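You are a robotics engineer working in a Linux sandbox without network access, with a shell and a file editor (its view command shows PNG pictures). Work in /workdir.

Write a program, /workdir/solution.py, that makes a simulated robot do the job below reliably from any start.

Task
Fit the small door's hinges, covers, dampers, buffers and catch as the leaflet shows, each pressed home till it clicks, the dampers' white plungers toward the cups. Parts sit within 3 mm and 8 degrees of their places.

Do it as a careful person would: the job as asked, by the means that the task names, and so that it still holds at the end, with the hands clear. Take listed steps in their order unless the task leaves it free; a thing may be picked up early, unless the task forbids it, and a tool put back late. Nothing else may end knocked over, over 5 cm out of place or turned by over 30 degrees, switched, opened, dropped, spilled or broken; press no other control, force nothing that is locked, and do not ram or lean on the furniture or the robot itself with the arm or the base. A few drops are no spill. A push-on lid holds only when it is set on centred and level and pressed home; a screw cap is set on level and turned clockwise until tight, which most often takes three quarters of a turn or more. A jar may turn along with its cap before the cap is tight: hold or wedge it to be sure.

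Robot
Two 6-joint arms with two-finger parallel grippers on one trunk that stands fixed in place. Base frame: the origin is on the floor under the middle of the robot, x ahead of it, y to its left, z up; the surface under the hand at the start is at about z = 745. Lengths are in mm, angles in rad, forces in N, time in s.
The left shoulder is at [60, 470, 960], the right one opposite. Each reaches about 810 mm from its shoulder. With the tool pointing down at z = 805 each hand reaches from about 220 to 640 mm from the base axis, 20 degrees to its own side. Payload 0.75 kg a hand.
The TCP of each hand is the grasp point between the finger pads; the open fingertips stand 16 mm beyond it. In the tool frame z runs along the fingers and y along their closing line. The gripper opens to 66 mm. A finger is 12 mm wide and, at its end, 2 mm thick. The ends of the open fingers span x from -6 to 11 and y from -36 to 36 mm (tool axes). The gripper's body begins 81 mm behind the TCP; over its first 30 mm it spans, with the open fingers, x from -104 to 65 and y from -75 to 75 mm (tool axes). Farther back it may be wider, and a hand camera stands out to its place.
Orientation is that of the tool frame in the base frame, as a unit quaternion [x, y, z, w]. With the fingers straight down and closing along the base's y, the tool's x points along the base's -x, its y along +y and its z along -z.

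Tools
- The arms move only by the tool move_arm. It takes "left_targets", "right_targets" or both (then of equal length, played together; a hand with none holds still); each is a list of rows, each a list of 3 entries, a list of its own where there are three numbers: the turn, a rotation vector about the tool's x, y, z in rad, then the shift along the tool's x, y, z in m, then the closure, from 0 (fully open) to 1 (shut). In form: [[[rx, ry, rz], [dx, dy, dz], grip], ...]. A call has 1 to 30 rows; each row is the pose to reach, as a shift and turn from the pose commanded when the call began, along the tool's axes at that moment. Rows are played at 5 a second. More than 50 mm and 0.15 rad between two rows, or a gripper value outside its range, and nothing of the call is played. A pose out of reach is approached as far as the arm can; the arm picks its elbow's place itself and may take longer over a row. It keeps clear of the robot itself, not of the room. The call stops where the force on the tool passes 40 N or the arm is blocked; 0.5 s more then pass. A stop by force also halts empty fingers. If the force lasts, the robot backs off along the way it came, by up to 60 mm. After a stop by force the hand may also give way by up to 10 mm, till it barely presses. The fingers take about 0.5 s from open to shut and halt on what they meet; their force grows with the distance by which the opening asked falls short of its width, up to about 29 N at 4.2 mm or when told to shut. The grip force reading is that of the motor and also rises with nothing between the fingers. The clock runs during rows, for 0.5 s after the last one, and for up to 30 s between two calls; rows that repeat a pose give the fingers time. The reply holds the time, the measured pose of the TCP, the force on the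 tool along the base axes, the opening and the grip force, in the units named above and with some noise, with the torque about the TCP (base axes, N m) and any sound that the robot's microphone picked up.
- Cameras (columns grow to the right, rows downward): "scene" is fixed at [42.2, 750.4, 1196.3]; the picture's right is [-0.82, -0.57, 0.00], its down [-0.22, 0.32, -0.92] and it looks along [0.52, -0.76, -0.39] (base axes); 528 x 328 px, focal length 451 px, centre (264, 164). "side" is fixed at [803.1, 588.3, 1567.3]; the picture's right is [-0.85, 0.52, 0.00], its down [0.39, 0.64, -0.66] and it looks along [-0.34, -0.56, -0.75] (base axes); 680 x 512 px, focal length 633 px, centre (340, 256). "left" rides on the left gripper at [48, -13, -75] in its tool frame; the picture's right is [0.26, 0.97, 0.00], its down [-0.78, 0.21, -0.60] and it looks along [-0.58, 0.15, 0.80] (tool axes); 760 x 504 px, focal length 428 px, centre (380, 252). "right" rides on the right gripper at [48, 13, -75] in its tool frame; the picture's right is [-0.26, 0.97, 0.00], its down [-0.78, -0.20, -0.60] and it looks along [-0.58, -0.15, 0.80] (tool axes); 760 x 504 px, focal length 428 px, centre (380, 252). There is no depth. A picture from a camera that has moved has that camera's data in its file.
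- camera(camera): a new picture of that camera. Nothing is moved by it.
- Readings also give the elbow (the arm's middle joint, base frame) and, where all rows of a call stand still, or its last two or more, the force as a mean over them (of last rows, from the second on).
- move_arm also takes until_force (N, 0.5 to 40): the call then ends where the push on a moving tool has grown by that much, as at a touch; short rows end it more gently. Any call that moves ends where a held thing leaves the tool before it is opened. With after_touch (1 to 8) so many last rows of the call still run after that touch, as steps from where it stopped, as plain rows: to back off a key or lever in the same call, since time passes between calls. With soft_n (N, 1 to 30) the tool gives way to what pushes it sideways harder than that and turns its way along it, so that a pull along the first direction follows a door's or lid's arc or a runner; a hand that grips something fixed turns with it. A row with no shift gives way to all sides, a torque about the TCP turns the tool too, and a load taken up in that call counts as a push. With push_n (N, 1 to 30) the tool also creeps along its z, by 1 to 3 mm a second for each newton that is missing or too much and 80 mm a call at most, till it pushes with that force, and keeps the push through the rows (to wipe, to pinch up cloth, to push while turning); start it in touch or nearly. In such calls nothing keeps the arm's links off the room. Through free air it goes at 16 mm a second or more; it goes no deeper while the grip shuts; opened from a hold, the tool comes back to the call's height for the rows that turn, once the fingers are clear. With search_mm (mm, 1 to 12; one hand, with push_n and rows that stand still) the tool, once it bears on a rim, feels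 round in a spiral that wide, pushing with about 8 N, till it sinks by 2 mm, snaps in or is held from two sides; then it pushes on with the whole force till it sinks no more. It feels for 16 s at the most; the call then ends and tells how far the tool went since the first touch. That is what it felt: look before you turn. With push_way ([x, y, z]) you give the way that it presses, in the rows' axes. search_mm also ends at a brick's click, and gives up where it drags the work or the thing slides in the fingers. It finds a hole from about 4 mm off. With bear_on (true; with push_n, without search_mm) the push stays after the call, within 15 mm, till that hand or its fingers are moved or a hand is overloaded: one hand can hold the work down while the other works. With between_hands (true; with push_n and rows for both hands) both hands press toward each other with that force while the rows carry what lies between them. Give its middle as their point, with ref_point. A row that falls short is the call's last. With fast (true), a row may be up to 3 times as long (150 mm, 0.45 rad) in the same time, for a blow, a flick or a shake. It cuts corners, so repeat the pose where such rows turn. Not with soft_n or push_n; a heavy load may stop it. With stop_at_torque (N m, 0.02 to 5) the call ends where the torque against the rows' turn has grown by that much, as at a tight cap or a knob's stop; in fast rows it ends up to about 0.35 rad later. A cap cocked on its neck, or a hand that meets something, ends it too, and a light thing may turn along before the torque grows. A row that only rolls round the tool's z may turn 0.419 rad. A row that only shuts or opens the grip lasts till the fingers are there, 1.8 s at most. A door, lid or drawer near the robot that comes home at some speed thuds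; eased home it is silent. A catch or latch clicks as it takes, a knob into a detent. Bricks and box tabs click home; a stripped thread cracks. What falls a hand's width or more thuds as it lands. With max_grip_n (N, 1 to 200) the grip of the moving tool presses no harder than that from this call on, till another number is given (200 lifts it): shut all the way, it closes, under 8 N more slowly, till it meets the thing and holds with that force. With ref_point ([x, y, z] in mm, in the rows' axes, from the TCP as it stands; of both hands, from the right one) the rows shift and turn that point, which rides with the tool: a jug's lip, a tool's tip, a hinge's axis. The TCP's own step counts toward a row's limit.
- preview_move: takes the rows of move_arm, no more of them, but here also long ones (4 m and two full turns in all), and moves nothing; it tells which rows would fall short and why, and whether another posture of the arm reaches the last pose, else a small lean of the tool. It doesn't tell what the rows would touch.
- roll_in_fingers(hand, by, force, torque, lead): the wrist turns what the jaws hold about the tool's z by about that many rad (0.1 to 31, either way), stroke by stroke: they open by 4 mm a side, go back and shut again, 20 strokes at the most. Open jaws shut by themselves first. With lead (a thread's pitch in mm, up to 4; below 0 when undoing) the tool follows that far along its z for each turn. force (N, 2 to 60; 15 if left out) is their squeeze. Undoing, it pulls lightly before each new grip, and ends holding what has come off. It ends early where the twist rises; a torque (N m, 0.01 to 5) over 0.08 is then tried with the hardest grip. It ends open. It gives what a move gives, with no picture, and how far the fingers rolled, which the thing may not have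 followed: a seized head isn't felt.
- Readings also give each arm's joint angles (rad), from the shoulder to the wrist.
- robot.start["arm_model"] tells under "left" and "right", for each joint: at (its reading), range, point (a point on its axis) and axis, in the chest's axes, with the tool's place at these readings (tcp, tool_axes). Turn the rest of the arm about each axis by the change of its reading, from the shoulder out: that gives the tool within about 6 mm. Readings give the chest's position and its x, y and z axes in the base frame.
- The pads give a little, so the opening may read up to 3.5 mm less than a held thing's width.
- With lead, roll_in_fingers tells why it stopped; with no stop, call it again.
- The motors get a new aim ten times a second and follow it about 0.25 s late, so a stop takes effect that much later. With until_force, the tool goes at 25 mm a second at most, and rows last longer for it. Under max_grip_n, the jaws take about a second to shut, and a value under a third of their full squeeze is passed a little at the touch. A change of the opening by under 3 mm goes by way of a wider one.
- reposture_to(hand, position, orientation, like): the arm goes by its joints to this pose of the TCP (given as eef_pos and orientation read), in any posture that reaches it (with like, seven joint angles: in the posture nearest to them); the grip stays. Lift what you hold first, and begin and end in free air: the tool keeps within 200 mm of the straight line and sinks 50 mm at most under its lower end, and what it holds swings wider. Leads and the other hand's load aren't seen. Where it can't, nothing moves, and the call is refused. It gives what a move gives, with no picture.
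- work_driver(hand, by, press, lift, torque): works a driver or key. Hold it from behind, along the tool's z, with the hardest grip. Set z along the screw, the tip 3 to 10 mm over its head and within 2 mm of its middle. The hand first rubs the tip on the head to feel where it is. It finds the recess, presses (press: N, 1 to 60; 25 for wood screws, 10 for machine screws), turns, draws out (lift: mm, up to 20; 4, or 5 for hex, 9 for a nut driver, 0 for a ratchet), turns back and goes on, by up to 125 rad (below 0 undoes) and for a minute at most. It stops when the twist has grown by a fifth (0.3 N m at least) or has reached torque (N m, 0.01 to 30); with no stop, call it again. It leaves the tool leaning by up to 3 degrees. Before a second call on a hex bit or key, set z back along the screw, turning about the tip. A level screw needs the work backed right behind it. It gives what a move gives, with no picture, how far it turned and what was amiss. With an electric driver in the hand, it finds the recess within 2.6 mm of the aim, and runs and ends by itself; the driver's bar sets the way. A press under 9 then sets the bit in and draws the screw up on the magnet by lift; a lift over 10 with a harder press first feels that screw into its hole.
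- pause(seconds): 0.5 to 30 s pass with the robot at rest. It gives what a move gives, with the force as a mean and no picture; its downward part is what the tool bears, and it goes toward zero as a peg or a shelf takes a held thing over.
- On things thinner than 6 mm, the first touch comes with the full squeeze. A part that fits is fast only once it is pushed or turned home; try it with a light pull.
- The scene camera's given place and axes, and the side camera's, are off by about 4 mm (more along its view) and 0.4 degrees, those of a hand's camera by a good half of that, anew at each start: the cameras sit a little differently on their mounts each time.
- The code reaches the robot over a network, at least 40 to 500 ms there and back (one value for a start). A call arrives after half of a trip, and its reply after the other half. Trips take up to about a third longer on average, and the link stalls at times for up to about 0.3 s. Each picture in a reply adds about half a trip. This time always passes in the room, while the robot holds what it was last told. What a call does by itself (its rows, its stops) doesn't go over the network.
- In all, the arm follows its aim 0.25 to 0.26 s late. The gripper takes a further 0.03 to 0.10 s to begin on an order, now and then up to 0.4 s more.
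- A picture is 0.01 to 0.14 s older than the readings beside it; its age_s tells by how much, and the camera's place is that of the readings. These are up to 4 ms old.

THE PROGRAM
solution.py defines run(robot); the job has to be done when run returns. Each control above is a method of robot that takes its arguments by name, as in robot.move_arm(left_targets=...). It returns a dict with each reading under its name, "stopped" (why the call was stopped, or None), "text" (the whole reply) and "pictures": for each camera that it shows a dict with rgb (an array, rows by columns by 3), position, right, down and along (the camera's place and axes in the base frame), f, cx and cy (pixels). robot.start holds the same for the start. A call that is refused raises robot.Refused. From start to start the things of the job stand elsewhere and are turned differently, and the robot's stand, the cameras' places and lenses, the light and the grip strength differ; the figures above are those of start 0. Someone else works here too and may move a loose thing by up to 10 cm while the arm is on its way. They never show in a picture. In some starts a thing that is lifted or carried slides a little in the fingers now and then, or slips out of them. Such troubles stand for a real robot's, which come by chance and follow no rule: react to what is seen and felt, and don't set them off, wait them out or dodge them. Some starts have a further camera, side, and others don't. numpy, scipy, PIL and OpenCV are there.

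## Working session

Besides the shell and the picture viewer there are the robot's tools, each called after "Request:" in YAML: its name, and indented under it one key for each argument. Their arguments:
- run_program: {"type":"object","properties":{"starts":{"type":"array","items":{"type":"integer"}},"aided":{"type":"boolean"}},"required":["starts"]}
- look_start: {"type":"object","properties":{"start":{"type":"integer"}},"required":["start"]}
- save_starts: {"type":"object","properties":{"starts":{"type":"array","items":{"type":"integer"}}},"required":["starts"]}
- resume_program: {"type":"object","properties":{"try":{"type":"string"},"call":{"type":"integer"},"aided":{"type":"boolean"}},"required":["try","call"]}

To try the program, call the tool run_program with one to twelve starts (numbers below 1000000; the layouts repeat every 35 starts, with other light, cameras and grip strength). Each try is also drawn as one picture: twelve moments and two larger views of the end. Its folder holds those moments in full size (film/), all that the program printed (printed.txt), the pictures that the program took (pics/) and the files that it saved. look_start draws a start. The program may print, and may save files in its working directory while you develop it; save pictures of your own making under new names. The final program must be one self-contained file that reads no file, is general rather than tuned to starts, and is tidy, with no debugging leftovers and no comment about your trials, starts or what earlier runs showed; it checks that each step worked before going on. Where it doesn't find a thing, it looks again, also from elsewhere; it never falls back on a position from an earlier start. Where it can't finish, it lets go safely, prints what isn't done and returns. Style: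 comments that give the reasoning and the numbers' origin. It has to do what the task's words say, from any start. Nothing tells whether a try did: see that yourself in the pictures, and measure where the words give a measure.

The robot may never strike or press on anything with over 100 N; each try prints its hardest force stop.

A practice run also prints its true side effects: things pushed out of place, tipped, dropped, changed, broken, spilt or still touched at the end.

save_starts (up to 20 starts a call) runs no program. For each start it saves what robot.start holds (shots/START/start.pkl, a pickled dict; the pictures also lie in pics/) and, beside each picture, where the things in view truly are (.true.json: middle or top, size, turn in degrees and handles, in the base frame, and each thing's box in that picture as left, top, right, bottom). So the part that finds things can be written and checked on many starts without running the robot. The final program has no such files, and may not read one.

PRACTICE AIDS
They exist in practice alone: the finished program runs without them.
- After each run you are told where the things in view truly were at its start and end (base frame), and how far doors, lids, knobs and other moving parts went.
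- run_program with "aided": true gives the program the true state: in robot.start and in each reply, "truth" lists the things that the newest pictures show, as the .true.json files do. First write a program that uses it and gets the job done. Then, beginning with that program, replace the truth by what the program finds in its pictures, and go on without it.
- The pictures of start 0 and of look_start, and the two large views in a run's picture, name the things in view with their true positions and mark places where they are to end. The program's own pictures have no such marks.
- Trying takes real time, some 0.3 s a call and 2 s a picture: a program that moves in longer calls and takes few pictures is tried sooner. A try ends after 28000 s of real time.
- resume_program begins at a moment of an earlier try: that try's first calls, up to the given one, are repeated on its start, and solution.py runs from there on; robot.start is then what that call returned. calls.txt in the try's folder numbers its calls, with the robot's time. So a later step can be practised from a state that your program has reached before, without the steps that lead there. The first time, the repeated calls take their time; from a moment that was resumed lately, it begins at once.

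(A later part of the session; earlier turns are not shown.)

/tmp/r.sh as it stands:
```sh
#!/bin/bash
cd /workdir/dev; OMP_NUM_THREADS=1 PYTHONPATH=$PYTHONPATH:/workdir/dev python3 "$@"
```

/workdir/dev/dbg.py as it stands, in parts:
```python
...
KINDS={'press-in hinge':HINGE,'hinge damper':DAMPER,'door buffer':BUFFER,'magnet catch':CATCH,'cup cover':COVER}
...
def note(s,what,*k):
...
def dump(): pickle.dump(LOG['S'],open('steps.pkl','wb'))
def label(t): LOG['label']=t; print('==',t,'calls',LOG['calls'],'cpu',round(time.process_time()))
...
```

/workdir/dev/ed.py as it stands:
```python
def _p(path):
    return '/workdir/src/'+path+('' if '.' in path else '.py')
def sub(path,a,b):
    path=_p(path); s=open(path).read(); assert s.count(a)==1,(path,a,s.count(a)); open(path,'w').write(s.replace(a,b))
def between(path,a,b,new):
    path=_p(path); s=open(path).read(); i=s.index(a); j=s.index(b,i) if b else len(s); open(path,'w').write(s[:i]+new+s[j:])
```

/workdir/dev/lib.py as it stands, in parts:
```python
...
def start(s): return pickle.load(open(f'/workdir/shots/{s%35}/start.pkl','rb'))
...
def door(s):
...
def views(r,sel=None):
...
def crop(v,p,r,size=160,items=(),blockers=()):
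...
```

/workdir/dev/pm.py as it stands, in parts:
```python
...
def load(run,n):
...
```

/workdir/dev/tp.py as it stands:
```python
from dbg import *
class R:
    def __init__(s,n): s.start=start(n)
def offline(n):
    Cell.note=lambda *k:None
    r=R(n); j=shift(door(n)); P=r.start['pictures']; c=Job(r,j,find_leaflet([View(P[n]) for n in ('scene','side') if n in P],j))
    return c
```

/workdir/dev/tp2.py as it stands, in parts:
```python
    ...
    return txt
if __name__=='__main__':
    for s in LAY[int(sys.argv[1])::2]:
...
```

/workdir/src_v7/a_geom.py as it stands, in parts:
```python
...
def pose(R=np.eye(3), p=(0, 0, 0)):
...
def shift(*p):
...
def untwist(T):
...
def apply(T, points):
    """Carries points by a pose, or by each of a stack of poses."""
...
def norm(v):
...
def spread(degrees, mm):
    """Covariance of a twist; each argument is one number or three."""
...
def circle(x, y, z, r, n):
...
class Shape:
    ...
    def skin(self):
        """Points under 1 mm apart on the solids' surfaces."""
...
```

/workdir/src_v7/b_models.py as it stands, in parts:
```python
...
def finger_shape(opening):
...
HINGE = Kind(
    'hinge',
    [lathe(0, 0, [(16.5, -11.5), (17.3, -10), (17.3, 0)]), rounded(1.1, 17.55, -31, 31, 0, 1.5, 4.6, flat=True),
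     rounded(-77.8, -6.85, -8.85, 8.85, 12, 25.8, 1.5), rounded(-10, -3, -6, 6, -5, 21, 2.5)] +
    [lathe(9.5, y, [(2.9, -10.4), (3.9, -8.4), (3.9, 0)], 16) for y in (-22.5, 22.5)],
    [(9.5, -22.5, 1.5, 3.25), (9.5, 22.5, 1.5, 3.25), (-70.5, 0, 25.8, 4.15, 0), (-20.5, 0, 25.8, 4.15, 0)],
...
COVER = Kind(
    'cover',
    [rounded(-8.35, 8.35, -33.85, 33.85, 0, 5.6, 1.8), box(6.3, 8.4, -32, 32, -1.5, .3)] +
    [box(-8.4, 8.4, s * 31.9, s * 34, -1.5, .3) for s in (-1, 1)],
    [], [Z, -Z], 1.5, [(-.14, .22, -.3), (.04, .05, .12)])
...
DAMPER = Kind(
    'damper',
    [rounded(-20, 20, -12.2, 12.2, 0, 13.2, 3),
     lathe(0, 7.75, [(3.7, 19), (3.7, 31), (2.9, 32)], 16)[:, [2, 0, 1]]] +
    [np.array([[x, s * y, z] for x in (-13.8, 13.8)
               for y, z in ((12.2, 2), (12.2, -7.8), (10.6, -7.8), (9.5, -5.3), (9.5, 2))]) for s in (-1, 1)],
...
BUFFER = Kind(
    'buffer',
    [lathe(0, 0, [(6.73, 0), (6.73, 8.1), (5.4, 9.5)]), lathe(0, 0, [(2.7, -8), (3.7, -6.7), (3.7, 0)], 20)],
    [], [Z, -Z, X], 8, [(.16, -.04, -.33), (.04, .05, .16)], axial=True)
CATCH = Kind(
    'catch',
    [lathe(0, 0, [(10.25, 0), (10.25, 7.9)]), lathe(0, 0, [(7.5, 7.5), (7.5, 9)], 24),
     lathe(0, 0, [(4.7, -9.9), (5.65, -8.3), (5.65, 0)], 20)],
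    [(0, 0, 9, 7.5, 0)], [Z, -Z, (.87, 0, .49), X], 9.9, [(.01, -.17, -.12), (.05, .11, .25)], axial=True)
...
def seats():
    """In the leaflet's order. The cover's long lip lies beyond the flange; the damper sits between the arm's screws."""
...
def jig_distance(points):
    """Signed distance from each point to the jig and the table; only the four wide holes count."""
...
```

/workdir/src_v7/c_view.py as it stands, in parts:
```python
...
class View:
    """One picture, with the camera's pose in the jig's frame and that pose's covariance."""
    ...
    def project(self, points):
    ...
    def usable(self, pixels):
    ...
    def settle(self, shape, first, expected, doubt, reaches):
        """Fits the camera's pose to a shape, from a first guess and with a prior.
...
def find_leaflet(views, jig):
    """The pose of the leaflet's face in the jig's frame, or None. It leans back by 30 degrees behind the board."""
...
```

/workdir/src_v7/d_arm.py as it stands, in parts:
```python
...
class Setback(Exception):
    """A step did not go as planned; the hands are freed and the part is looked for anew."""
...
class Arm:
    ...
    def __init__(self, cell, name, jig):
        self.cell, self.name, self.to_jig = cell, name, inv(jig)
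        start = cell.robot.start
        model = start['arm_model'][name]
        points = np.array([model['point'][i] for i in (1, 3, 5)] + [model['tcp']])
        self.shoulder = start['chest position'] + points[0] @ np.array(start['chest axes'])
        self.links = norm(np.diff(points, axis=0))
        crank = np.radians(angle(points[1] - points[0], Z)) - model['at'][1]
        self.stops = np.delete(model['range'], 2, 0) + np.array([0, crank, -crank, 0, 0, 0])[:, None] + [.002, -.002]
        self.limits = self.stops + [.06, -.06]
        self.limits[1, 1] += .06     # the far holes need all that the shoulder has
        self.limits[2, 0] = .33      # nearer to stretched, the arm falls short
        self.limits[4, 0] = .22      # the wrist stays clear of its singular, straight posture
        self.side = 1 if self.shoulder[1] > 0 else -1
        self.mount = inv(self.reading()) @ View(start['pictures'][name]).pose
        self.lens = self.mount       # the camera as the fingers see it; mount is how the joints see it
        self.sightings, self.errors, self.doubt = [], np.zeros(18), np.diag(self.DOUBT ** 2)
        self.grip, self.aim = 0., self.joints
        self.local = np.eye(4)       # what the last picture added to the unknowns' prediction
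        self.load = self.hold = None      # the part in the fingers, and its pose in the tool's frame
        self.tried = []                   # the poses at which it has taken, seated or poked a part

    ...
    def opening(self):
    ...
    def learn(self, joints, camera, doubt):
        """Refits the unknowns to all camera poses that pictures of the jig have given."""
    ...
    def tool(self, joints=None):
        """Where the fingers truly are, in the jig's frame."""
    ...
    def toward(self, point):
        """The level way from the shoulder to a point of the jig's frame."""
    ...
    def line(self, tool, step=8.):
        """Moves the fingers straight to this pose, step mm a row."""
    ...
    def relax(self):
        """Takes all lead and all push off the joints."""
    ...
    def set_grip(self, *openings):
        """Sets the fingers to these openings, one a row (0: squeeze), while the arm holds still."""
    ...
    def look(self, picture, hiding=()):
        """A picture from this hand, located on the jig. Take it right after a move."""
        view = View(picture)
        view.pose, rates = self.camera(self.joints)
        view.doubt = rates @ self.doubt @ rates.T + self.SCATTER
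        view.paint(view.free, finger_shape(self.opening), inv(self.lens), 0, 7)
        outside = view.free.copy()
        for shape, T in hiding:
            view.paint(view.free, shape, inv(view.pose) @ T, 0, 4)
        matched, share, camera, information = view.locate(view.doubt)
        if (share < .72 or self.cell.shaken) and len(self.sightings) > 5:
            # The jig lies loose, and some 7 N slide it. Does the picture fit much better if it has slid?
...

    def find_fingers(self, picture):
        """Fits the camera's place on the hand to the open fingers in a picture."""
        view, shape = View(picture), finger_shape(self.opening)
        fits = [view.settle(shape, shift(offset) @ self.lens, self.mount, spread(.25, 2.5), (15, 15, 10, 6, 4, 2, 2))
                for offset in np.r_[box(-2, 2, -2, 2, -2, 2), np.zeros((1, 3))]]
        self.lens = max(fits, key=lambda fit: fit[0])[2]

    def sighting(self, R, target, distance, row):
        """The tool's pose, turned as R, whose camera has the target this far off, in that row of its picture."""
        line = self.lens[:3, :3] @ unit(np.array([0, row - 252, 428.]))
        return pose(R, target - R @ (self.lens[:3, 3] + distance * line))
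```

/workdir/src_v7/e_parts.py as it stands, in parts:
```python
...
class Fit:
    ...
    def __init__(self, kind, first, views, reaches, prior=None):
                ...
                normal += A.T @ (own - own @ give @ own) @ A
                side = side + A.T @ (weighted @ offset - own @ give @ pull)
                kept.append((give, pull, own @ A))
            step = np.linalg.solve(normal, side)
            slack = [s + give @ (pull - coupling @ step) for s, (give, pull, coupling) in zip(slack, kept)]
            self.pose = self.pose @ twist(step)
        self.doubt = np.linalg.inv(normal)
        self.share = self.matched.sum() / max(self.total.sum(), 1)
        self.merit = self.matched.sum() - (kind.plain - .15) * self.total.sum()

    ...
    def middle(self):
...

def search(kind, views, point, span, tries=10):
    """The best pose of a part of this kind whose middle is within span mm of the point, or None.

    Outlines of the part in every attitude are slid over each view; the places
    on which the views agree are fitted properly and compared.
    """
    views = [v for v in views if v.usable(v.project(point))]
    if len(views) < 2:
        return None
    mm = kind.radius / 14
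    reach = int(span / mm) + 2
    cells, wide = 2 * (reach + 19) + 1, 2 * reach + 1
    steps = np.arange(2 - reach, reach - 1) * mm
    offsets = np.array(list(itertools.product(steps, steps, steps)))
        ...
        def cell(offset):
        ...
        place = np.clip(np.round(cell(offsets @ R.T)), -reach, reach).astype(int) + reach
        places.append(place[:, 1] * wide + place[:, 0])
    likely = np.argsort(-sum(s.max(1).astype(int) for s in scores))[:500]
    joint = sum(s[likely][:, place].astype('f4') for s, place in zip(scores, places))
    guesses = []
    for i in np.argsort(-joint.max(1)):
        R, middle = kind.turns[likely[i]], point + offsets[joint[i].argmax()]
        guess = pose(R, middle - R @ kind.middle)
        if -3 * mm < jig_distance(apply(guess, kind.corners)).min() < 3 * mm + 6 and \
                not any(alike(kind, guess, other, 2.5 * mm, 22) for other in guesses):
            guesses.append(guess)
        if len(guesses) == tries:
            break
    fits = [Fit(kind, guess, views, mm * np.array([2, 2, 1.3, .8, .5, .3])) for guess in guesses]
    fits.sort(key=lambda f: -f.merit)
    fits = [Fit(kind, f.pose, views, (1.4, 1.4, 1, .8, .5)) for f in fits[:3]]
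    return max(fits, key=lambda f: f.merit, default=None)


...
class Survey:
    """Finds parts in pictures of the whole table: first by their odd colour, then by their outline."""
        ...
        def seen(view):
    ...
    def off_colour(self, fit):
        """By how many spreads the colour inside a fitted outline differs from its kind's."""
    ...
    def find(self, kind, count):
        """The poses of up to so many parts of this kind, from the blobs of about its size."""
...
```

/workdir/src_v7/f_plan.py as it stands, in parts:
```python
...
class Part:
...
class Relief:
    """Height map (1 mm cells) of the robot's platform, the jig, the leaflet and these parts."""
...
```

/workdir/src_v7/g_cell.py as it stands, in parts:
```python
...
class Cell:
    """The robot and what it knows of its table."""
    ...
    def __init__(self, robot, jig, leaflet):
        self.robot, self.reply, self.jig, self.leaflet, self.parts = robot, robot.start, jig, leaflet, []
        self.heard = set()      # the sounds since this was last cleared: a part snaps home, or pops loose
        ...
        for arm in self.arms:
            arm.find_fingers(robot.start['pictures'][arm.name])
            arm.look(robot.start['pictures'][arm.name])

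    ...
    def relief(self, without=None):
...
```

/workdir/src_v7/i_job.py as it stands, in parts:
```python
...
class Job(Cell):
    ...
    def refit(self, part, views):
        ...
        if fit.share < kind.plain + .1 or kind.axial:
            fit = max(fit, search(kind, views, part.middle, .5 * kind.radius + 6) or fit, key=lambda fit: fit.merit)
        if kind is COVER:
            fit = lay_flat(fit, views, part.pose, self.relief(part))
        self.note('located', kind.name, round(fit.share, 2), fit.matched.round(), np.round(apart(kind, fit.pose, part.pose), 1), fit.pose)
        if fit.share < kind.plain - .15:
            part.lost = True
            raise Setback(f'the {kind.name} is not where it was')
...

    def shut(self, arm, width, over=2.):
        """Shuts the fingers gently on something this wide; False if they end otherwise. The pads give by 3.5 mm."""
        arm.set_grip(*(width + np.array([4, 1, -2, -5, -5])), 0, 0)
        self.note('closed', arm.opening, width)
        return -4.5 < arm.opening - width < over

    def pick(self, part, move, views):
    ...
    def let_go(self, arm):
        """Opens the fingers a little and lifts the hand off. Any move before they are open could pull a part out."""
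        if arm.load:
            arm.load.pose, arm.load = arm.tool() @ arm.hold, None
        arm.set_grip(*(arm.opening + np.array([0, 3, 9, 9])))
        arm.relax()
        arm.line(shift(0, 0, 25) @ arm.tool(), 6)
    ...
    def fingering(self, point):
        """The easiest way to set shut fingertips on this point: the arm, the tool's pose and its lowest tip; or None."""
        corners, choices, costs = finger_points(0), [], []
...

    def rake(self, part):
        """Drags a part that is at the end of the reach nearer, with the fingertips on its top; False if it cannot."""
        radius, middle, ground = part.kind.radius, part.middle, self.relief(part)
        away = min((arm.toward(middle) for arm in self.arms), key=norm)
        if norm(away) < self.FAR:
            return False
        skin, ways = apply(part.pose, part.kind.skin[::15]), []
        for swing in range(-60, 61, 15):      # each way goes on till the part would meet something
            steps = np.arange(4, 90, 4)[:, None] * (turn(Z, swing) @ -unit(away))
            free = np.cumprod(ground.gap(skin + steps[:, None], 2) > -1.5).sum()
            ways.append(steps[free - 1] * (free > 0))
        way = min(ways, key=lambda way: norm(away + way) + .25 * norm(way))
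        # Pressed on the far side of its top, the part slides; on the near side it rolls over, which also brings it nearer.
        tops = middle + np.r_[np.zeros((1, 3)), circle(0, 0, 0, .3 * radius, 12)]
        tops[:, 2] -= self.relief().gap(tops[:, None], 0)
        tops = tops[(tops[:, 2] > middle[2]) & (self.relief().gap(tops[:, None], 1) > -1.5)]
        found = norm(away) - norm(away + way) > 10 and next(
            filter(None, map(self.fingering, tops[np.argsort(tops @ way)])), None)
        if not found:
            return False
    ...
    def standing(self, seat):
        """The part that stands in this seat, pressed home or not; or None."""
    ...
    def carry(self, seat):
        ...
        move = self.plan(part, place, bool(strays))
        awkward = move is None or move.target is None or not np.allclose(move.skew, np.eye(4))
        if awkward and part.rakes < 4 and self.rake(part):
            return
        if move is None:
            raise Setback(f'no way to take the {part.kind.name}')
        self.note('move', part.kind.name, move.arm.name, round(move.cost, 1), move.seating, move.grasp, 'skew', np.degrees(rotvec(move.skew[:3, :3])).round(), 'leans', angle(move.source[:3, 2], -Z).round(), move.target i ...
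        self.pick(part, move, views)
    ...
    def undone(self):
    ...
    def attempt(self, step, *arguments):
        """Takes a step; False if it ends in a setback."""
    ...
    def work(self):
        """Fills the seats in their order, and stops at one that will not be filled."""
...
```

```bash
cd /workdir; cat > /tmp/s/t10.py <<'E'
from tp import *
import lib
print([(k.name,round(k.radius,1)) for k in KINDS.values()])
def sv(r,verbose=False):
    s=r[1]%35; V=views(r,lambda d:d['n']>1 and d['n']<16 and not d['parts']); P=start(s)['pictures']; J=shift(door(s)); L=find_leaflet([View(P[n]) for n in ('scene','side') if n in P],J)
    for v in V: v.blockers=[(JIG,inv(v.pose))]
    S=Survey(V,Relief(J,L,[]),L); seen=[]
    def spy(kind,vs,point,*k,**kw):
        f=_search(kind,vs,point,*k,**kw)
        if f: seen.append(f)
        if verbose: print('  ',kind.name,point.round(),len(vs),f and (f.middle.round(),round(f.share,2),f.matched.round(),f.total.round(),round(S.off_colour(f),1)))
        return f
    lib.search=spy; out=''
    for kind,n in ((DAMPER,2),(HINGE,2),(COVER,2),(CATCH,1),(BUFFER,2)):
        for T in S.find(kind,n):
            f=[f for f in seen if f.pose is T][0]; out+=' %s %.1f/%.2f'%(kind.name[:3],f.matched.sum()/kind.radius,f.share)
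    print(r,len(V),out,flush=True); return V,S
_search=lib.search
if __name__=='__main__':
    V,S=sv((26,88),True)
    def cr(v,p,mm=.3,n=300): return np.clip(v.crop(v.rgb.astype('f4'),np.array(p,float),n,mm)[0],0,255).astype('u1')[...,::-1]
    p=np.array([-215,-349,-22.]); print([(v.d['n'],v.project(p).round(),v.usable(v.project(p))) for v in V])
    for s in (84,85,89,91,92,93,94,105): sv((26,s))
E
/tmp/r.sh /tmp/s/t10.py
```

```text
[('hinge', np.float64(55.5)), ('damper', np.float64(28.8)), ('buffer', np.float64(10.3)), ('catch', np.float64(13.2)), ('cover', np.float64(35.2))]
   damper [ 87. 336. -12.] 4 (array([ 81., 330.,  -8.]), np.float64(0.72), array([25., 30., 32., 31.]), array([33., 42., 44., 45.]), np.float64(0.8))
   damper [ 102. -345.  -12.] 4 (array([  92., -348.,   -9.]), np.float64(0.71), array([25., 29., 28., 32.]), array([30., 39., 45., 46.]), np.float64(1.1))
   damper [ -9. -21.   7.] 4 (array([ 4., -9., 15.]), np.float64(0.48), array([ 6., 25., 16., 32.]), array([10., 48., 46., 61.]), np.float64(1.8))
   damper [-12.  21.   7.] 3 (array([-9.,  8., 15.]), np.float64(0.44), array([18., 30., 24.]), array([40., 61., 62.]), np.float64(1.6))
   damper [-198. -174.  -24.] 4 (array([-202., -186.,  -13.]), np.float64(0.4), array([20., 19., 32., 29.]), array([67., 50., 62., 68.]), np.float64(3.6))
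   damper [-186.  162.  -24.] 4 (array([-181.,  160.,   -7.]), np.float64(0.49), array([13., 25., 28., 34.]), array([34., 52., 53., 65.]), np.float64(3.5))
   damper [-186. -237.  -24.] 4 (array([-199., -242.,   -6.]), np.float64(0.49), array([23., 28., 30., 20.]), array([51., 63., 57., 36.]), np.float64(3.0))
   damper [-195. -198.  -24.] 4 (array([-193., -212.,   -7.]), np.float64(0.4), array([24., 15., 31., 36.]), array([76., 54., 63., 72.]), np.float64(3.4))
   damper [  21. -219.  -12.] 4 (array([  14., -237.,  -15.]), np.float64(0.52), array([19., 16., 27., 15.]), array([32., 31., 46., 38.]), np.float64(4.4))
   damper [ 21. 219. -12.] 4 (array([ 15., 237., -15.]), np.float64(0.58), array([24., 17., 16., 33.]), array([40., 29., 34., 53.]), np.float64(3.1))
   damper [-207. -249.  -24.] 4 (array([-199., -243.,   -7.]), np.float64(0.47), array([21., 23., 28., 31.]), array([46., 51., 62., 57.]), np.float64(2.9))
   damper [  81. -333.  -12.] 4 (array([  92., -348.,   -9.]), np.float64(0.71), array([25., 29., 28., 32.]), array([30., 39., 45., 46.]), np.float64(1.2))
   damper [ 21. 270. -12.] 4 (array([ 14., 253., -14.]), np.float64(0.62), array([21., 26., 34., 33.]), array([36., 47., 54., 47.]), np.float64(3.9))
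   damper [  24. -267.  -12.] 4 (array([  17., -254.,  -18.]), np.float64(0.55), array([13., 16., 15., 21.]), array([21., 29., 25., 41.]), np.float64(3.3))
   damper [ 114. -366.  -24.] 4 (array([  92., -348.,   -9.]), np.float64(0.72), array([24., 29., 28., 31.]), array([28., 37., 45., 45.]), np.float64(1.1))
   damper [-12. -45.   7.] 4 (array([ -4., -31.,  22.]), np.float64(0.41), array([ 8., 29., 21., 31.]), array([22., 69., 58., 65.]), np.float64(1.8))
   damper [-228.  117.  -24.] 4 (array([-223.,  120.,   -3.]), np.float64(0.47), array([22., 11., 35., 35.]), array([60., 33., 64., 61.]), np.float64(4.6))
   damper [-189.  186.  -24.] 4 (array([-191.,  173.,  -12.]), np.float64(0.47), array([25., 20., 23., 24.]), array([58., 48., 45., 46.]), np.float64(4.2))
   damper [ 24. 243. -12.] 4 (array([ 15., 254., -15.]), np.float64(0.59), array([25., 20., 30., 30.]), array([44., 35., 49., 49.]), np.float64(3.5))
   damper [  27. -243.  -12.] 4 (array([  14., -253.,  -15.]), np.float64(0.48), array([15., 18., 14., 27.]), array([26., 39., 37., 52.]), np.float64(4.0))
   hinge [-186.  156.  -24.] 4 (array([-207.,  140.,  -11.]), np.float64(0.56), array([48., 78., 88., 85.]), array([ 93., 121., 160., 162.]), np.float64(1.3))
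   hinge [-189. -231.  -24.] 4 (array([-195., -208.,  -17.]), np.float64(0.71), array([118., 100., 133., 119.]), array([176., 144., 185., 155.]), np.float64(0.7))
   hinge [-192. -186.  -24.] 4 (array([-195., -208.,  -17.]), np.float64(0.71), array([117., 100., 119., 133.]), array([175., 144., 156., 185.]), np.float64(0.7))
   hinge [ -9. -12.   7.] 4 (array([16., 11., -7.]), np.float64(0.46), array([31.,  6., 19., 35.]), array([58., 29., 51., 61.]), np.float64(1.6))
   hinge [-222.  129.  -24.] 4 (array([-204.,  139.,  -16.]), np.float64(0.69), array([ 38.,  84., 115., 111.]), array([ 55., 123., 161., 164.]), np.float64(1.2))
   cover [ -9. -21.   7.] 4 (array([ -1., -10.,  -3.]), np.float64(0.63), array([ 2.,  8.,  7., 18.]), array([ 3.,  8., 20., 23.]), np.float64(10.9))
   cover [-12.  18.   7.] 3 (array([-11.,   5.,   4.]), np.float64(0.56), array([11., 20., 22.]), array([32., 30., 31.]), np.float64(10.7))
   cover [  21. -222.   -3.] 4 (array([  17., -245.,   -8.]), np.float64(0.8), array([37., 39., 42., 47.]), array([49., 46., 56., 56.]), np.float64(0.9))
   cover [ 24. 222. -12.] 4 (array([ 16., 245.,  -8.]), np.float64(0.89), array([43., 27., 41., 55.]), array([51., 30., 47., 60.]), np.float64(0.5))
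   catch [-216. -348.  -24.] 4 (array([-215., -348.,  -20.]), np.float64(0.81), array([32., 29., 32., 28.]), array([41., 36., 37., 35.]), np.float64(3.8))
   catch [-210. -360.  -24.] 4 (array([-215., -349.,  -20.]), np.float64(0.81), array([30., 29., 29., 32.]), array([35., 36., 36., 42.]), np.float64(3.8))
   catch [ -69. -300.  -12.] 4 (array([ -67., -304.,   -7.]), np.float64(0.41), array([11.,  8., 15., 13.]), array([25., 25., 32., 30.]), np.float64(1.9))
   catch [ -51. -246.  -12.] 4 (array([ -51., -251.,  -16.]), np.float64(0.78), array([0., 2., 3., 3.]), array([2., 2., 3., 3.]), np.float64(2.1))
   catch [-210. -336.  -24.] 4 (array([-215., -348.,  -20.]), np.float64(0.81), array([28., 30., 30., 33.]), array([36., 37., 35., 41.]), np.float64(3.8))
   catch [-228. -354.  -24.] 4 (array([-215., -349.,  -20.]), np.float64(0.81), array([32., 29., 30., 29.]), array([42., 36., 35., 36.]), np.float64(3.8))
   catch [ -60. -108.   -6.] 4 (array([ -68., -108.,   -3.]), np.float64(0.55), array([14., 16., 16., 16.]), array([26., 27., 29., 28.]), np.float64(1.5))
   catch [-72. 219.   1.] 3 (array([-65., 218., -10.]), np.float64(0.38), array([ 9., 13., 14.]), array([30., 29., 37.]), np.float64(2.2))
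   catch [ -57. -234.  -12.] 4 (array([ -66., -244.,  -12.]), np.float64(0.25), array([5., 3., 2., 2.]), array([14., 10., 14., 12.]), np.float64(1.9))
   catch [ 39. 408. -24.] 4 (array([ 45., 406., -25.]), np.float64(0.52), array([18., 18., 21., 19.]), array([34., 37., 38., 38.]), np.float64(1.8))
   catch [147. 216. -24.] 4 (array([156., 208., -18.]), np.float64(0.13), array([4., 4., 2., 4.]), array([27., 25., 29., 34.]), np.float64(2.7))
   catch [ 171. -327.  -24.] 4 (array([ 178., -327.,  -22.]), np.float64(0.14), array([3., 3., 3., 3.]), array([20., 22., 25., 25.]), np.float64(2.1))
   catch [-63. 273.   1.] 4 (array([-64., 271.,  -9.]), np.float64(0.36), array([13., 11., 14., 14.]), array([35., 34., 38., 36.]), np.float64(2.3))
   catch [-54. 246. -12.] 4 (array([-63., 248., -20.]), np.float64(0.0), array([0., 0., 0., 0.]), array([0., 0., 0., 0.]), np.float64(2.0))
   catch [-60. 102.  -6.] 4 (array([-71., 107., -11.]), np.float64(0.0), array([0., 0., 0., 0.]), array([0., 0., 0., 0.]), np.float64(1.9))
   catch [ -90. -324.   -1.] 4 (array([ -76., -325.,   -3.]), np.float64(0.31), array([ 7., 14., 10.,  9.]), array([35., 35., 32., 29.]), np.float64(2.8))
   catch [ -78. -270.    1.] 4 (array([ -72., -259.,    5.]), np.float64(0.33), array([12.,  4., 19.,  7.]), array([29., 23., 37., 40.]), np.float64(2.0))
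   catch [-75. 267.   1.] 4 (array([-63., 273.,   1.]), np.float64(0.4), array([13., 14., 20., 15.]), array([36., 36., 39., 42.]), np.float64(2.3))
   buffer [-216. -345.  -24.] 4 (array([-215., -350.,  -17.]), np.float64(0.61), array([18., 13., 14., 16.]), array([27., 23., 24., 25.]), np.float64(10.0))
   buffer [ -66. -303.  -12.] 4 (array([ -67., -302.,  -10.]), np.float64(0.86), array([12., 13., 14., 13.]), array([15., 16., 15., 14.]), np.float64(0.1))
   buffer [ 39. 408. -24.] 4 (array([ 40., 407., -23.]), np.float64(0.94), array([14., 13., 13., 12.]), array([15., 14., 13., 13.]), np.float64(1.0))
(26, 88) 12  dam 3.9/0.72 dam 4.1/0.72 hin 8.5/0.71 hin 6.3/0.69 cov 4.7/0.89 cov 4.7/0.80 cat 0.6/0.78 buf 5.0/0.94 buf 5.0/0.86
[(2, array([-357.,   53.]), np.False_), (3, array([-989., -357.]), np.False_), (4, array([-2238., -2190.]), np.False_), (5, array([-931., -360.]), np.False_), (6, array([-388.,  214.]), np.False_), (7, array([-45., 471.]), np.False_), (8, array([-10.,  53.]), np.False_), (9, array([186.,  97.]), np.True_), (10, array([255.,  25.]), np.True_), (11, array([435., -18.]), np.False_), (12, array([545.,  85.]), np.True_), (13, array([363.,  53.]), np.True_)]
(26, 84) 12  dam 7.0/0.75 dam 6.1/0.72 hin 8.7/0.79 hin 5.9/0.74 cov 4.7/0.85 cov 5.0/0.85 cat 12.1/0.82 buf 5.2/0.91 buf 4.0/0.88
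(26, 85) 12  dam 5.9/0.78 dam 4.4/0.75 hin 6.7/0.78 hin 7.3/0.74 cov 5.1/0.84 cov 5.1/0.84 cat 10.3/0.83 buf 5.9/0.96 buf 5.3/0.88
(26, 89) 12  dam 5.5/0.79 dam 6.3/0.75 hin 7.4/0.74 hin 6.8/0.68 cov 5.0/0.83 cov 6.4/0.82 cat 12.6/0.88 buf 5.9/0.96 buf 5.0/0.89
(26, 91) 12  dam 3.7/0.81 dam 5.7/0.75 hin 8.0/0.69 hin 6.6/0.68 cov 5.1/0.85 cov 5.2/0.84 cat 9.7/0.78 buf 3.1/0.74 buf 5.2/0.70
(26, 92) 12  dam 5.4/0.83 dam 4.2/0.71 hin 7.4/0.75 hin 6.4/0.72 cov 5.3/0.87 cov 5.0/0.84 cat 9.9/0.89 buf 7.8/0.85 buf 6.7/0.77
(26, 93) 12  dam 5.2/0.77 dam 4.5/0.77 hin 5.2/0.73 hin 7.8/0.73 cov 5.0/0.83 cov 4.9/0.81 cat 12.5/0.86 buf 5.6/0.96 buf 4.9/0.85
(26, 94) 12  dam 3.9/0.78 dam 5.3/0.64 hin 7.5/0.79 hin 7.7/0.73 cov 5.1/0.86 cov 4.5/0.85 cat 10.3/0.92 buf 5.5/0.95 buf 5.1/0.93
(26, 105) 12  dam 4.9/0.83 dam 5.8/0.81 hin 8.2/0.75 hin 7.6/0.74 cov 5.0/0.88 cov 5.1/0.87 cat 10.1/0.81 buf 5.5/0.91 buf 5.2/0.85
```

```bash
cd /workdir/dev; cat > /tmp/s/e2.py <<'E'
from ed import *
# fingers
between('d_arm','    def find_fingers','    def sighting','''    def find_fingers(self, picture):
        """Fits the camera's place on the hand, which is up to 7 mm off, to the open fingers; keeps the best fit yet."""
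        view, shape = View(picture), finger_shape(self.opening)
        for offset in itertools.product((-6, -2, 2, 6), repeat=3):
            _, share, lens, _ = view.settle(
                shape, shift(offset) @ self.mount, self.mount, spread(.25, 2.5), (15, 15, 10, 6, 4, 2, 2))
            if share > self.lens_share:
                self.lens, self.lens_share = lens, share
        self.cell.note('fingers', self.name, round(self.lens_share, 2), inv(self.mount) @ self.lens)

''')
sub('d_arm','''        self.sightings, self.errors,''','''        self.lens_share = 0.         # how much of the fingers' outline agrees with that
        self.sightings, self.errors,''')
sub('d_arm','''        view = View(picture)
        view.pose, rates''','''        if self.lens_share < .65 and self.opening > 60:      # a right fit has 0.7 or more
            self.find_fingers(picture)
        view = View(picture)
        view.pose, rates''')
sub('g_cell','''            arm.find_fingers(robot.start['pictures'][arm.name])
''','')
# phantoms
sub('e_parts','def search(kind, views, point, span, tries=10):','def search(kind, views, point, span, aloft=6., tries=10):')
sub('e_parts','''    on which the views agree are fitted properly and compared.
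''','''    on which the views agree are fitted properly and compared. The part may lie
    on another one, up to aloft mm off the jig.
''')
sub('e_parts','< 3 * mm + 6 and','< 3 * mm + aloft and')
sub('e_parts','''    return max(fits, key=lambda f: f.merit, default=None)''','''    return max((f for f in fits if f.shown > 1.5), key=lambda f: f.merit, default=None)''')
sub('e_parts','''        self.merit = self''','''        # A real part shows 3 or more from afar and 6 from near; an empty hole may fit a few edges of a hidden one.
        self.shown = self.matched.sum() / kind.radius
        self.merit = self''')
sub('i_job','''            fit = max(fit, search(kind, views, part.middle, .5 * kind.radius + 6) or fit, key=lambda fit: fit.merit)
''','''            aloft = max(jig_distance(apply(part.pose, kind.corners)).min(), 0) + 6
            found = search(kind, views, part.middle, .5 * kind.radius + 6, aloft)
            fit = max(fit, found or fit, key=lambda fit: fit.merit)
''')
sub('i_job','if fit.share < kind.plain - .15:\n            part.lost','if fit.share < kind.plain - .15 or fit.shown < 2.5:\n            part.lost')
# grip
sub('i_job','''        arm.set_grip(*(width + np.array([4, 1, -2, -5, -5])), 0, 0)
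''','''        arm.set_grip(*np.maximum(np.arange(arm.opening - 3.5, width - 8, -3.5), 0), 0, 0)
''')
sub('i_job','''        """Shuts the fingers gently on something this wide; False if they end otherwise. The pads give by 3.5 mm."""
''','''        """Shuts the fingers gently on something this wide; False if they end otherwise. The pads give by 3.5 mm.

        A step under 3 mm would go by way of a wider opening.
        """
''')
sub('i_job','''        """Opens the fingers a little and lifts the hand off. Any move before they are open could pull a part out."""
''','''        """Opens the fingers a little and lifts the hand off.

        Any move before they are open could pull a part out, and so could small steps of the fingers, which bounce.
        """
''')
sub('i_job','arm.set_grip(*(arm.opening + np.array([0, 3, 9, 9])))','arm.set_grip(*[arm.opening + 10] * 2)')
# rake
between('i_job','    def rake','        tops = middle +','''    def rake(self, part):
        """Drags a part out of a tight place, or from the end of the reach, by its top; False if it cannot."""
        radius, middle, ground = part.kind.radius, part.middle, self.relief(part)
        ways = np.arange(0, 90, 4)[:, None, None] * circle(0, 0, 0, 1, 24)
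        skins = apply(part.pose, part.kind.skin[::15]) + ways[:, :, None]
        far = np.min([norm(arm.toward(middle + ways)) for arm in self.arms], 0) - self.FAR
        tight = sum(ground.gap(skins, margin) < -1.5 for margin in (3, 6, 12, 20))
        costs = np.maximum(far + 60, 0) + 12 * tight + .25 * norm(ways)
        costs[1:][np.cumsum(ground.gap(skins[1:], 0) < -1.5, 0) > 0] = np.inf      # it would meet something
        way = ways[np.unravel_index(costs.argmin(), costs.shape)]
        # Pressed on the rear of its top, the part slides; pressed in front, it rolls over, which also moves it on.
''')
sub('i_job','''        found = norm(away) - norm(away + way) > 10 and next(
            filter(None, map(self.fingering, tops[np.argsort(tops @ way)])), None)
''','''        found = costs.min() < costs[0, 0] - 6 and next(
            filter(None, map(self.fingering, tops[np.argsort(tops @ way)])), None)
''')
sub('i_job','''        awkward = move is None or move.target is None or not np.allclose(move.skew, np.eye(4))
''','''        far = min(norm(arm.toward(part.middle)) for arm in self.arms) > self.FAR
        awkward = move is None or far and (move.target is None or not np.allclose(move.skew, np.eye(4)))
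''')
sub('i_job','''        if move is None:
            raise Setback(f'no way''','''        if move is None:
            part.lost = True      # perhaps it was taken for something that it is not
            raise Setback(f'no way''')
sub('i_job','"""The easiest way to set shut fingertips on this point: the arm, the tool\'s pose and its lowest tip; or None."""','"""The easiest way to set shut fingertips on this point: the arm, the tool\'s pose and its tip; or None."""')
E
PYTHONPATH=. python3 /tmp/s/e2.py; cd ..; cat dev/x_rake.py; cat dev/lib.py | head -22; cat > /tmp/s/t11.py <<'E'
from tp import *
import pickle
for n in list(range(0,35)):
    t=time.time(); c=offline(n); print(n,*[(round(a.lens_share,2),untwist(inv(a.mount)@a.lens)[3:].round(1)) for a in c.arms],round(time.time()-t,1))
E
/tmp/r.sh /tmp/s/t11.py
```

```text
from dbg import *
def run(robot):
    sys.stdout=open('log.txt','w',1); print('layout',which(robot))
    P=robot.start['pictures']; V=[View(P[n]) for n in ('scene','side') if n in P]; jig=find_jig(V); c=Job(robot,jig,find_leaflet(V,jig))
    c.survey([s.kind for s in c.seats]); c.FAR=560
    dist=lambda p:min(norm(a.toward(p.middle)) for a in c.arms)
    for p in sorted(c.parts,key=dist)[::-1][:2]:
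        if p.kind is COVER: continue
        label('rake '+p.kind.name); print(dist(p))
        def f():
            p.pose=c.refit(p,c.inspect(p.middle,p)).pose
            if c.rake(p): p.pose=c.refit(p,c.inspect(p.middle,p)).pose; print('now',dist(p))
            else: print('NO RAKE')
        c.attempt(f)
    dump()
import glob,sys
_src=''.join(open(f).read() for f in sorted(glob.glob('/workdir/src/[a-z]_*.py')))
import linecache; linecache.cache['SOL']=(len(_src),None,_src.splitlines(True),'SOL')
exec(compile(_src,'SOL','exec'))
np.set_printoptions(precision=2,suppress=True,linewidth=170)
import pickle,json,time,os
sys.path.insert(0,'/workdir'); from mont import mont
def start(s): return pickle.load(open(f'/workdir/shots/{s%35}/start.pkl','rb'))
def truth(s):
    th={}
    for f in glob.glob(f'/workdir/shots/{s%35}/pics/*.true.json'):
        for t in json.load(open(f))['things']: th[(t['name'],tuple(t['centre']))]=t
    return list(th.values())
def door(s):
    c=np.mean([t['centre'] for t in truth(s) if t['name']=='cup cover'],0); return np.array([c[0]-17,c[1],776.])
def draw(v,items,sc=1,col=(255,0,0),blockers=()):
    im=cv2.resize(v.rgb,None,fx=sc,fy=sc,interpolation=cv2.INTER_CUBIC)
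    for shape,T in items:
        for p in (v.samples(shape,T,blockers)[1]+.5)*sc-.5: cv2.circle(im,tuple(int(a) for a in p*16),10 if sc<2 else 14,col,-1,cv2.LINE_AA,4)
    return im[...,::-1].copy()
def save(name,ims,cols,sc=1): cv2.imwrite(f'/workdir/v/{name}.png',mont(ims,cols,sc))
def rundir(r): return glob.glob("/workdir/runs/%03d_start%s"%(tuple(r) if isinstance(r,tuple) else (r,"*")))[0]
0 (np.float64(0.89), array([ 0.5,  3.3, -0.3])) (np.float64(0.88), array([ 0.8,  1. , -0.9])) 2.6
1 (np.float64(0.83), array([-0.8,  0.6,  2.4])) (np.float64(0.81), array([-1.7, -0.8,  1.4])) 2.7
2 (np.float64(0.84), array([ 0.7,  2.3, -2.6])) (np.float64(0.86), array([-0.1,  2.2,  3.7])) 2.2
3 (np.float64(0.83), array([-2.5, -0.6,  4.9])) (np.float64(0.87), array([1.2, 0. , 1.8])) 2.2
4 (np.float64(0.85), array([-1.2,  2.8, -0.7])) (np.float64(0.86), array([-3.5, -0.2, -0.5])) 2.5
5 (np.float64(0.8), array([-0.2, -1.1,  0.6])) (np.float64(0.85), array([-2.1,  1. , -0.2])) 2.6
6 (np.float64(0.83), array([ 0.2,  2.4, -1. ])) (np.float64(0.82), array([-1.4, -2.8, -2. ])) 2.5
7 (np.float64(0.82), array([-1.2,  0.6,  1.6])) (np.float64(0.85), array([0.5, 0.2, 0.4])) 2.7
8 (np.float64(0.83), array([ 2.4,  0.1, -1.1])) (np.float64(0.83), array([-1.3, -2. ,  0.4])) 2.7
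9 (np.float64(0.82), array([ 0.5, -0.9,  3.1])) (np.float64(0.88), array([ 2.4, -1. ,  0.8])) 2.0
10 (np.float64(0.82), array([2.4, 1.5, 5.1])) (np.float64(0.87), array([ 2.9,  1.4, -4.3])) 2.2
11 (np.float64(0.86), array([ 2.4, -2.3, -1. ])) (np.float64(0.86), array([ 1.9, -0.4, -9.7])) 2.7
12 (np.float64(0.79), array([1.3, 1.5, 3.7])) (np.float64(0.83), array([-0.1, -0.7,  3.3])) 2.6
13 (np.float64(0.85), array([ 3.1, -0.8,  0.2])) (np.float64(0.83), array([ 0.2, -0.8,  1.8])) 2.4
14 (np.float64(0.82), array([-0.1, -0.8,  1.4])) (np.float64(0.81), array([-2.8,  0. , -0.3])) 2.4
15 (np.float64(0.86), array([-1.2,  2.4, -1.9])) (np.float64(0.86), array([-2.1,  0.8, -0.2])) 2.0
16 (np.float64(0.81), array([-1.2,  0.9, -1.9])) (np.float64(0.87), array([-2.6, -2.4, -0.1])) 2.0
17 (np.float64(0.84), array([-1.8, -0.2, -0.5])) (np.float64(0.84), array([-1.2, -1. , -3. ])) 2.4
18 (np.float64(0.84), array([ 0.8,  1.3, -2.4])) (np.float64(0.81), array([-0.4, -1.3, -4.3])) 2.7
19 (np.float64(0.85), array([-1.3,  1.6,  2.7])) (np.float64(0.87), array([-0.4, -3.1,  0.3])) 2.1
20 (np.float64(0.85), array([-0.8,  1.4,  0.5])) (np.float64(0.87), array([-3.4,  1.2,  3.3])) 2.7
21 (np.float64(0.85), array([-0. ,  2.5, -4. ])) (np.float64(0.86), array([ 0. ,  0.6, -3.7])) 2.6
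22 (np.float64(0.85), array([-2.5, -1.1,  5.3])) (np.float64(0.84), array([ 0.4, -2. ,  0.1])) 2.6
23 (np.float64(0.85), array([ 0.1, -0.1,  4.6])) (np.float64(0.86), array([-0.1, -1.2,  1.6])) 2.3
24 (np.float64(0.82), array([ 1.1, -0.2,  1.7])) (np.float64(0.83), array([0.5, 1. , 1.6])) 2.4
25 (np.float64(0.84), array([-1.8,  0.3, -0.9])) (np.float64(0.84), array([-0.7, -0.5, -0.3])) 2.1
26 (np.float64(0.83), array([-0.1, -0.4,  0.2])) (np.float64(0.84), array([-1.9, -3.7, -6.6])) 2.4
27 (np.float64(0.83), array([1.6, 1. , 0.6])) (np.float64(0.86), array([-0.8, -0.7,  2. ])) 2.0
28 (np.float64(0.83), array([ 0.9,  1.1, -2.9])) (np.float64(0.81), array([ 0.5, -3.9,  1.1])) 2.1
29 (np.float64(0.85), array([-0.3, -0.2, -0.3])) (np.float64(0.85), array([-2. ,  2.4,  2.5])) 2.4
30 (np.float64(0.84), array([-2.5, -1.8, -1.8])) (np.float64(0.8), array([-1.7,  0. , -0.4])) 2.1
31 (np.float64(0.84), array([ 0.4,  2.3, -0.4])) (np.float64(0.84), array([-0.5, -1.1,  1. ])) 2.1
32 (np.float64(0.84), array([ 1.5,  2.5, -1.8])) (np.float64(0.85), array([-1.1,  0.5,  7.2])) 2.5
33 (np.float64(0.84), array([ 0.5, -2. , -1.2])) (np.float64(0.86), array([ 0.7, -2.6,  0.5])) 2.1
34 (np.float64(0.83), array([ 1.5, -0.5,  0.8])) (np.float64(0.87), array([ 0. , -1.5,  0.1])) 2.0
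```

```bash
cd /workdir; sed -i 's/which is up to 7 mm off, to the open fingers; keeps the best fit yet/up to 10 mm off, to the open fingers; keeps the best fit yet/' src/d_arm.py; cat > dev/restore.py <<'E'
from tp import *
import json,dbg
def run(robot):
    sys.stdout=open('log.txt','w',1)
    cfg=json.load(open('/workdir/dev/exp.json')); n=int(os.getcwd().split('start')[-1].split('_')[0])
    d=f"/workdir/runs/{cfg['run']:03d}_start{n}"; print('layout',n%35)
    c=offline(n%35); Cell.note=dbg.note; c.robot=robot; c.reply=robot.start
    S=[s for s in pickle.load(open(d+'/steps.pkl','rb')) if s[8]<robot.start['time_s']+.3]
    L=[l for l in pickle.load(open(d+'/views.pkl','rb')) if l['n']<=cfg['view']]
    for a in c.arms:
        a.sightings,a.errors,a.local=[],np.zeros(18),np.eye(4)
        for l in L:
            if l['h']==a.name and l['located'] and l['matched']>60: a.lens=l['lens']; a.learn(l['joints'],l['pose'],l['doubt'])
        a.aim=[s for s in S if s[0]==a.name][-1][5]; a.grip=1-a.opening/66
    K={k.name:k for k in KINDS.values()}
    c.parts=[Part(K[k],T) for k,T in L[-1]['parts']]
    for s in c.seats:
        p=c.standing(s)
        if p: p.fast=True
    left,right=c.arms
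    def nearest(kind,p): return min((q for q in c.parts if q.kind is kind),key=lambda q:norm(q.middle-p))
    try: exec(cfg['code'],dict(globals(),**locals()))
    finally: dump(); label('end')
E
printf "import sys\nsys.path.insert(0,'/workdir/dev')\nfrom restore import run\n" > solution.py
cat > /tmp/s/cfg2.py <<'E'
import json,sys
json.dump(dict(run=int(sys.argv[1]),view=int(sys.argv[2]),code=sys.stdin.read()),open('/workdir/dev/exp.json','w'))
E
python3 /tmp/s/cfg2.py 26 56 <<'E'
seat=c.undone()[0]; label('left damper 1'); print(seat.name)
p=nearest(DAMPER,seat.pose[:3,3]); p.pose=seat.pose.copy(); left.grip=1.
left.set_grip(*(left.opening + np.array([0, 3, 9, 9]))); left.relax(); left.line(shift(0, 0, 25) @ left.tool(), 6)
c.attempt(c.examine,p,seat,[left,right],False)
c.seats=c.seats[:5]; c.PATIENCE=6
c.survey=lambda w,s=c.survey: s([HINGE,COVER,DAMPER,BUFFER]*2+[CATCH])
c.work()
E
sed -n '/^def seats/,/^$/p' src/b_models.py | head -20
```

```text
def seats():
    """In the leaflet's order. The cover's long lip lies beyond the flange; the damper sits between the arm's screws."""
    return [Seat(kind, x, side * y, z) for kind, x, y, z in (
        (HINGE, CUP_X, CUP_Y, .2), (COVER, CUP_X + 12.4, CUP_Y, 2), (DAMPER, CUP_X - 45.5, CUP_Y, 26.3),
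        (BUFFER, 73, 155, 0)) for side in (1, -1)] + [Seat(CATCH, 73, 0, 0)]
```

Request:
resume_program:
  try: "026_start84"
  call: 353

```text
start 84: the program ran to its end; ended at 1528 s after 697 calls; force stops 0; side effects: none; picture: runs/036_start84/film.png
truly, at the start (base frame, mm): press-in hinge middle [396.0, 71.0, 770.0], turned -168.0 degrees; press-in hinge middle [520.0, -445.0, 759.0], turned -95.0 degrees; cup cover middle [570.0, 175.0, 768.0], turned -90.0 degrees; cup cover middle [570.0, -315.0, 768.0], turned -90.0 degrees; hinge damper middle [409.0, 330.0, 755.0], turned -34.0 degrees; hinge damper middle [393.0, -457.0, 757.0], turned -121.0 degrees; door buffer middle [441.0, 144.0, 766.0], turned 28.0 degrees; door buffer middle [625.0, -420.0, 766.0], turned 149.0 degrees; magnet catch middle [422.0, -183.0, 766.0], turned -34.0 degrees; door jig board middle [520.0, -70.0, 763.0], turned -90.0 degrees; small cabinet door middle [553.0, -70.0, 766.0], turned -90.0 degrees
truly, at the end (base frame, mm): press-in hinge middle [451.0, 40.0, 785.0], turned -90.0 degrees; press-in hinge middle [450.0, -180.0, 785.0], turned -90.0 degrees; cup cover middle [494.0, 41.0, 780.0], turned -91.0 degrees; cup cover middle [493.0, -179.0, 780.0], turned -90.0 degrees; hinge damper middle [442.0, 40.0, 805.0], turned -91.0 degrees; hinge damper middle [334.0, -63.0, 755.0], turned 30.0 degrees; door buffer middle [441.0, 144.0, 766.0], turned 28.0 degrees; door buffer middle [624.0, -420.0, 766.0], turned 149.0 degrees; magnet catch middle [470.0, -551.0, 754.0], turned 121.0 degrees
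```

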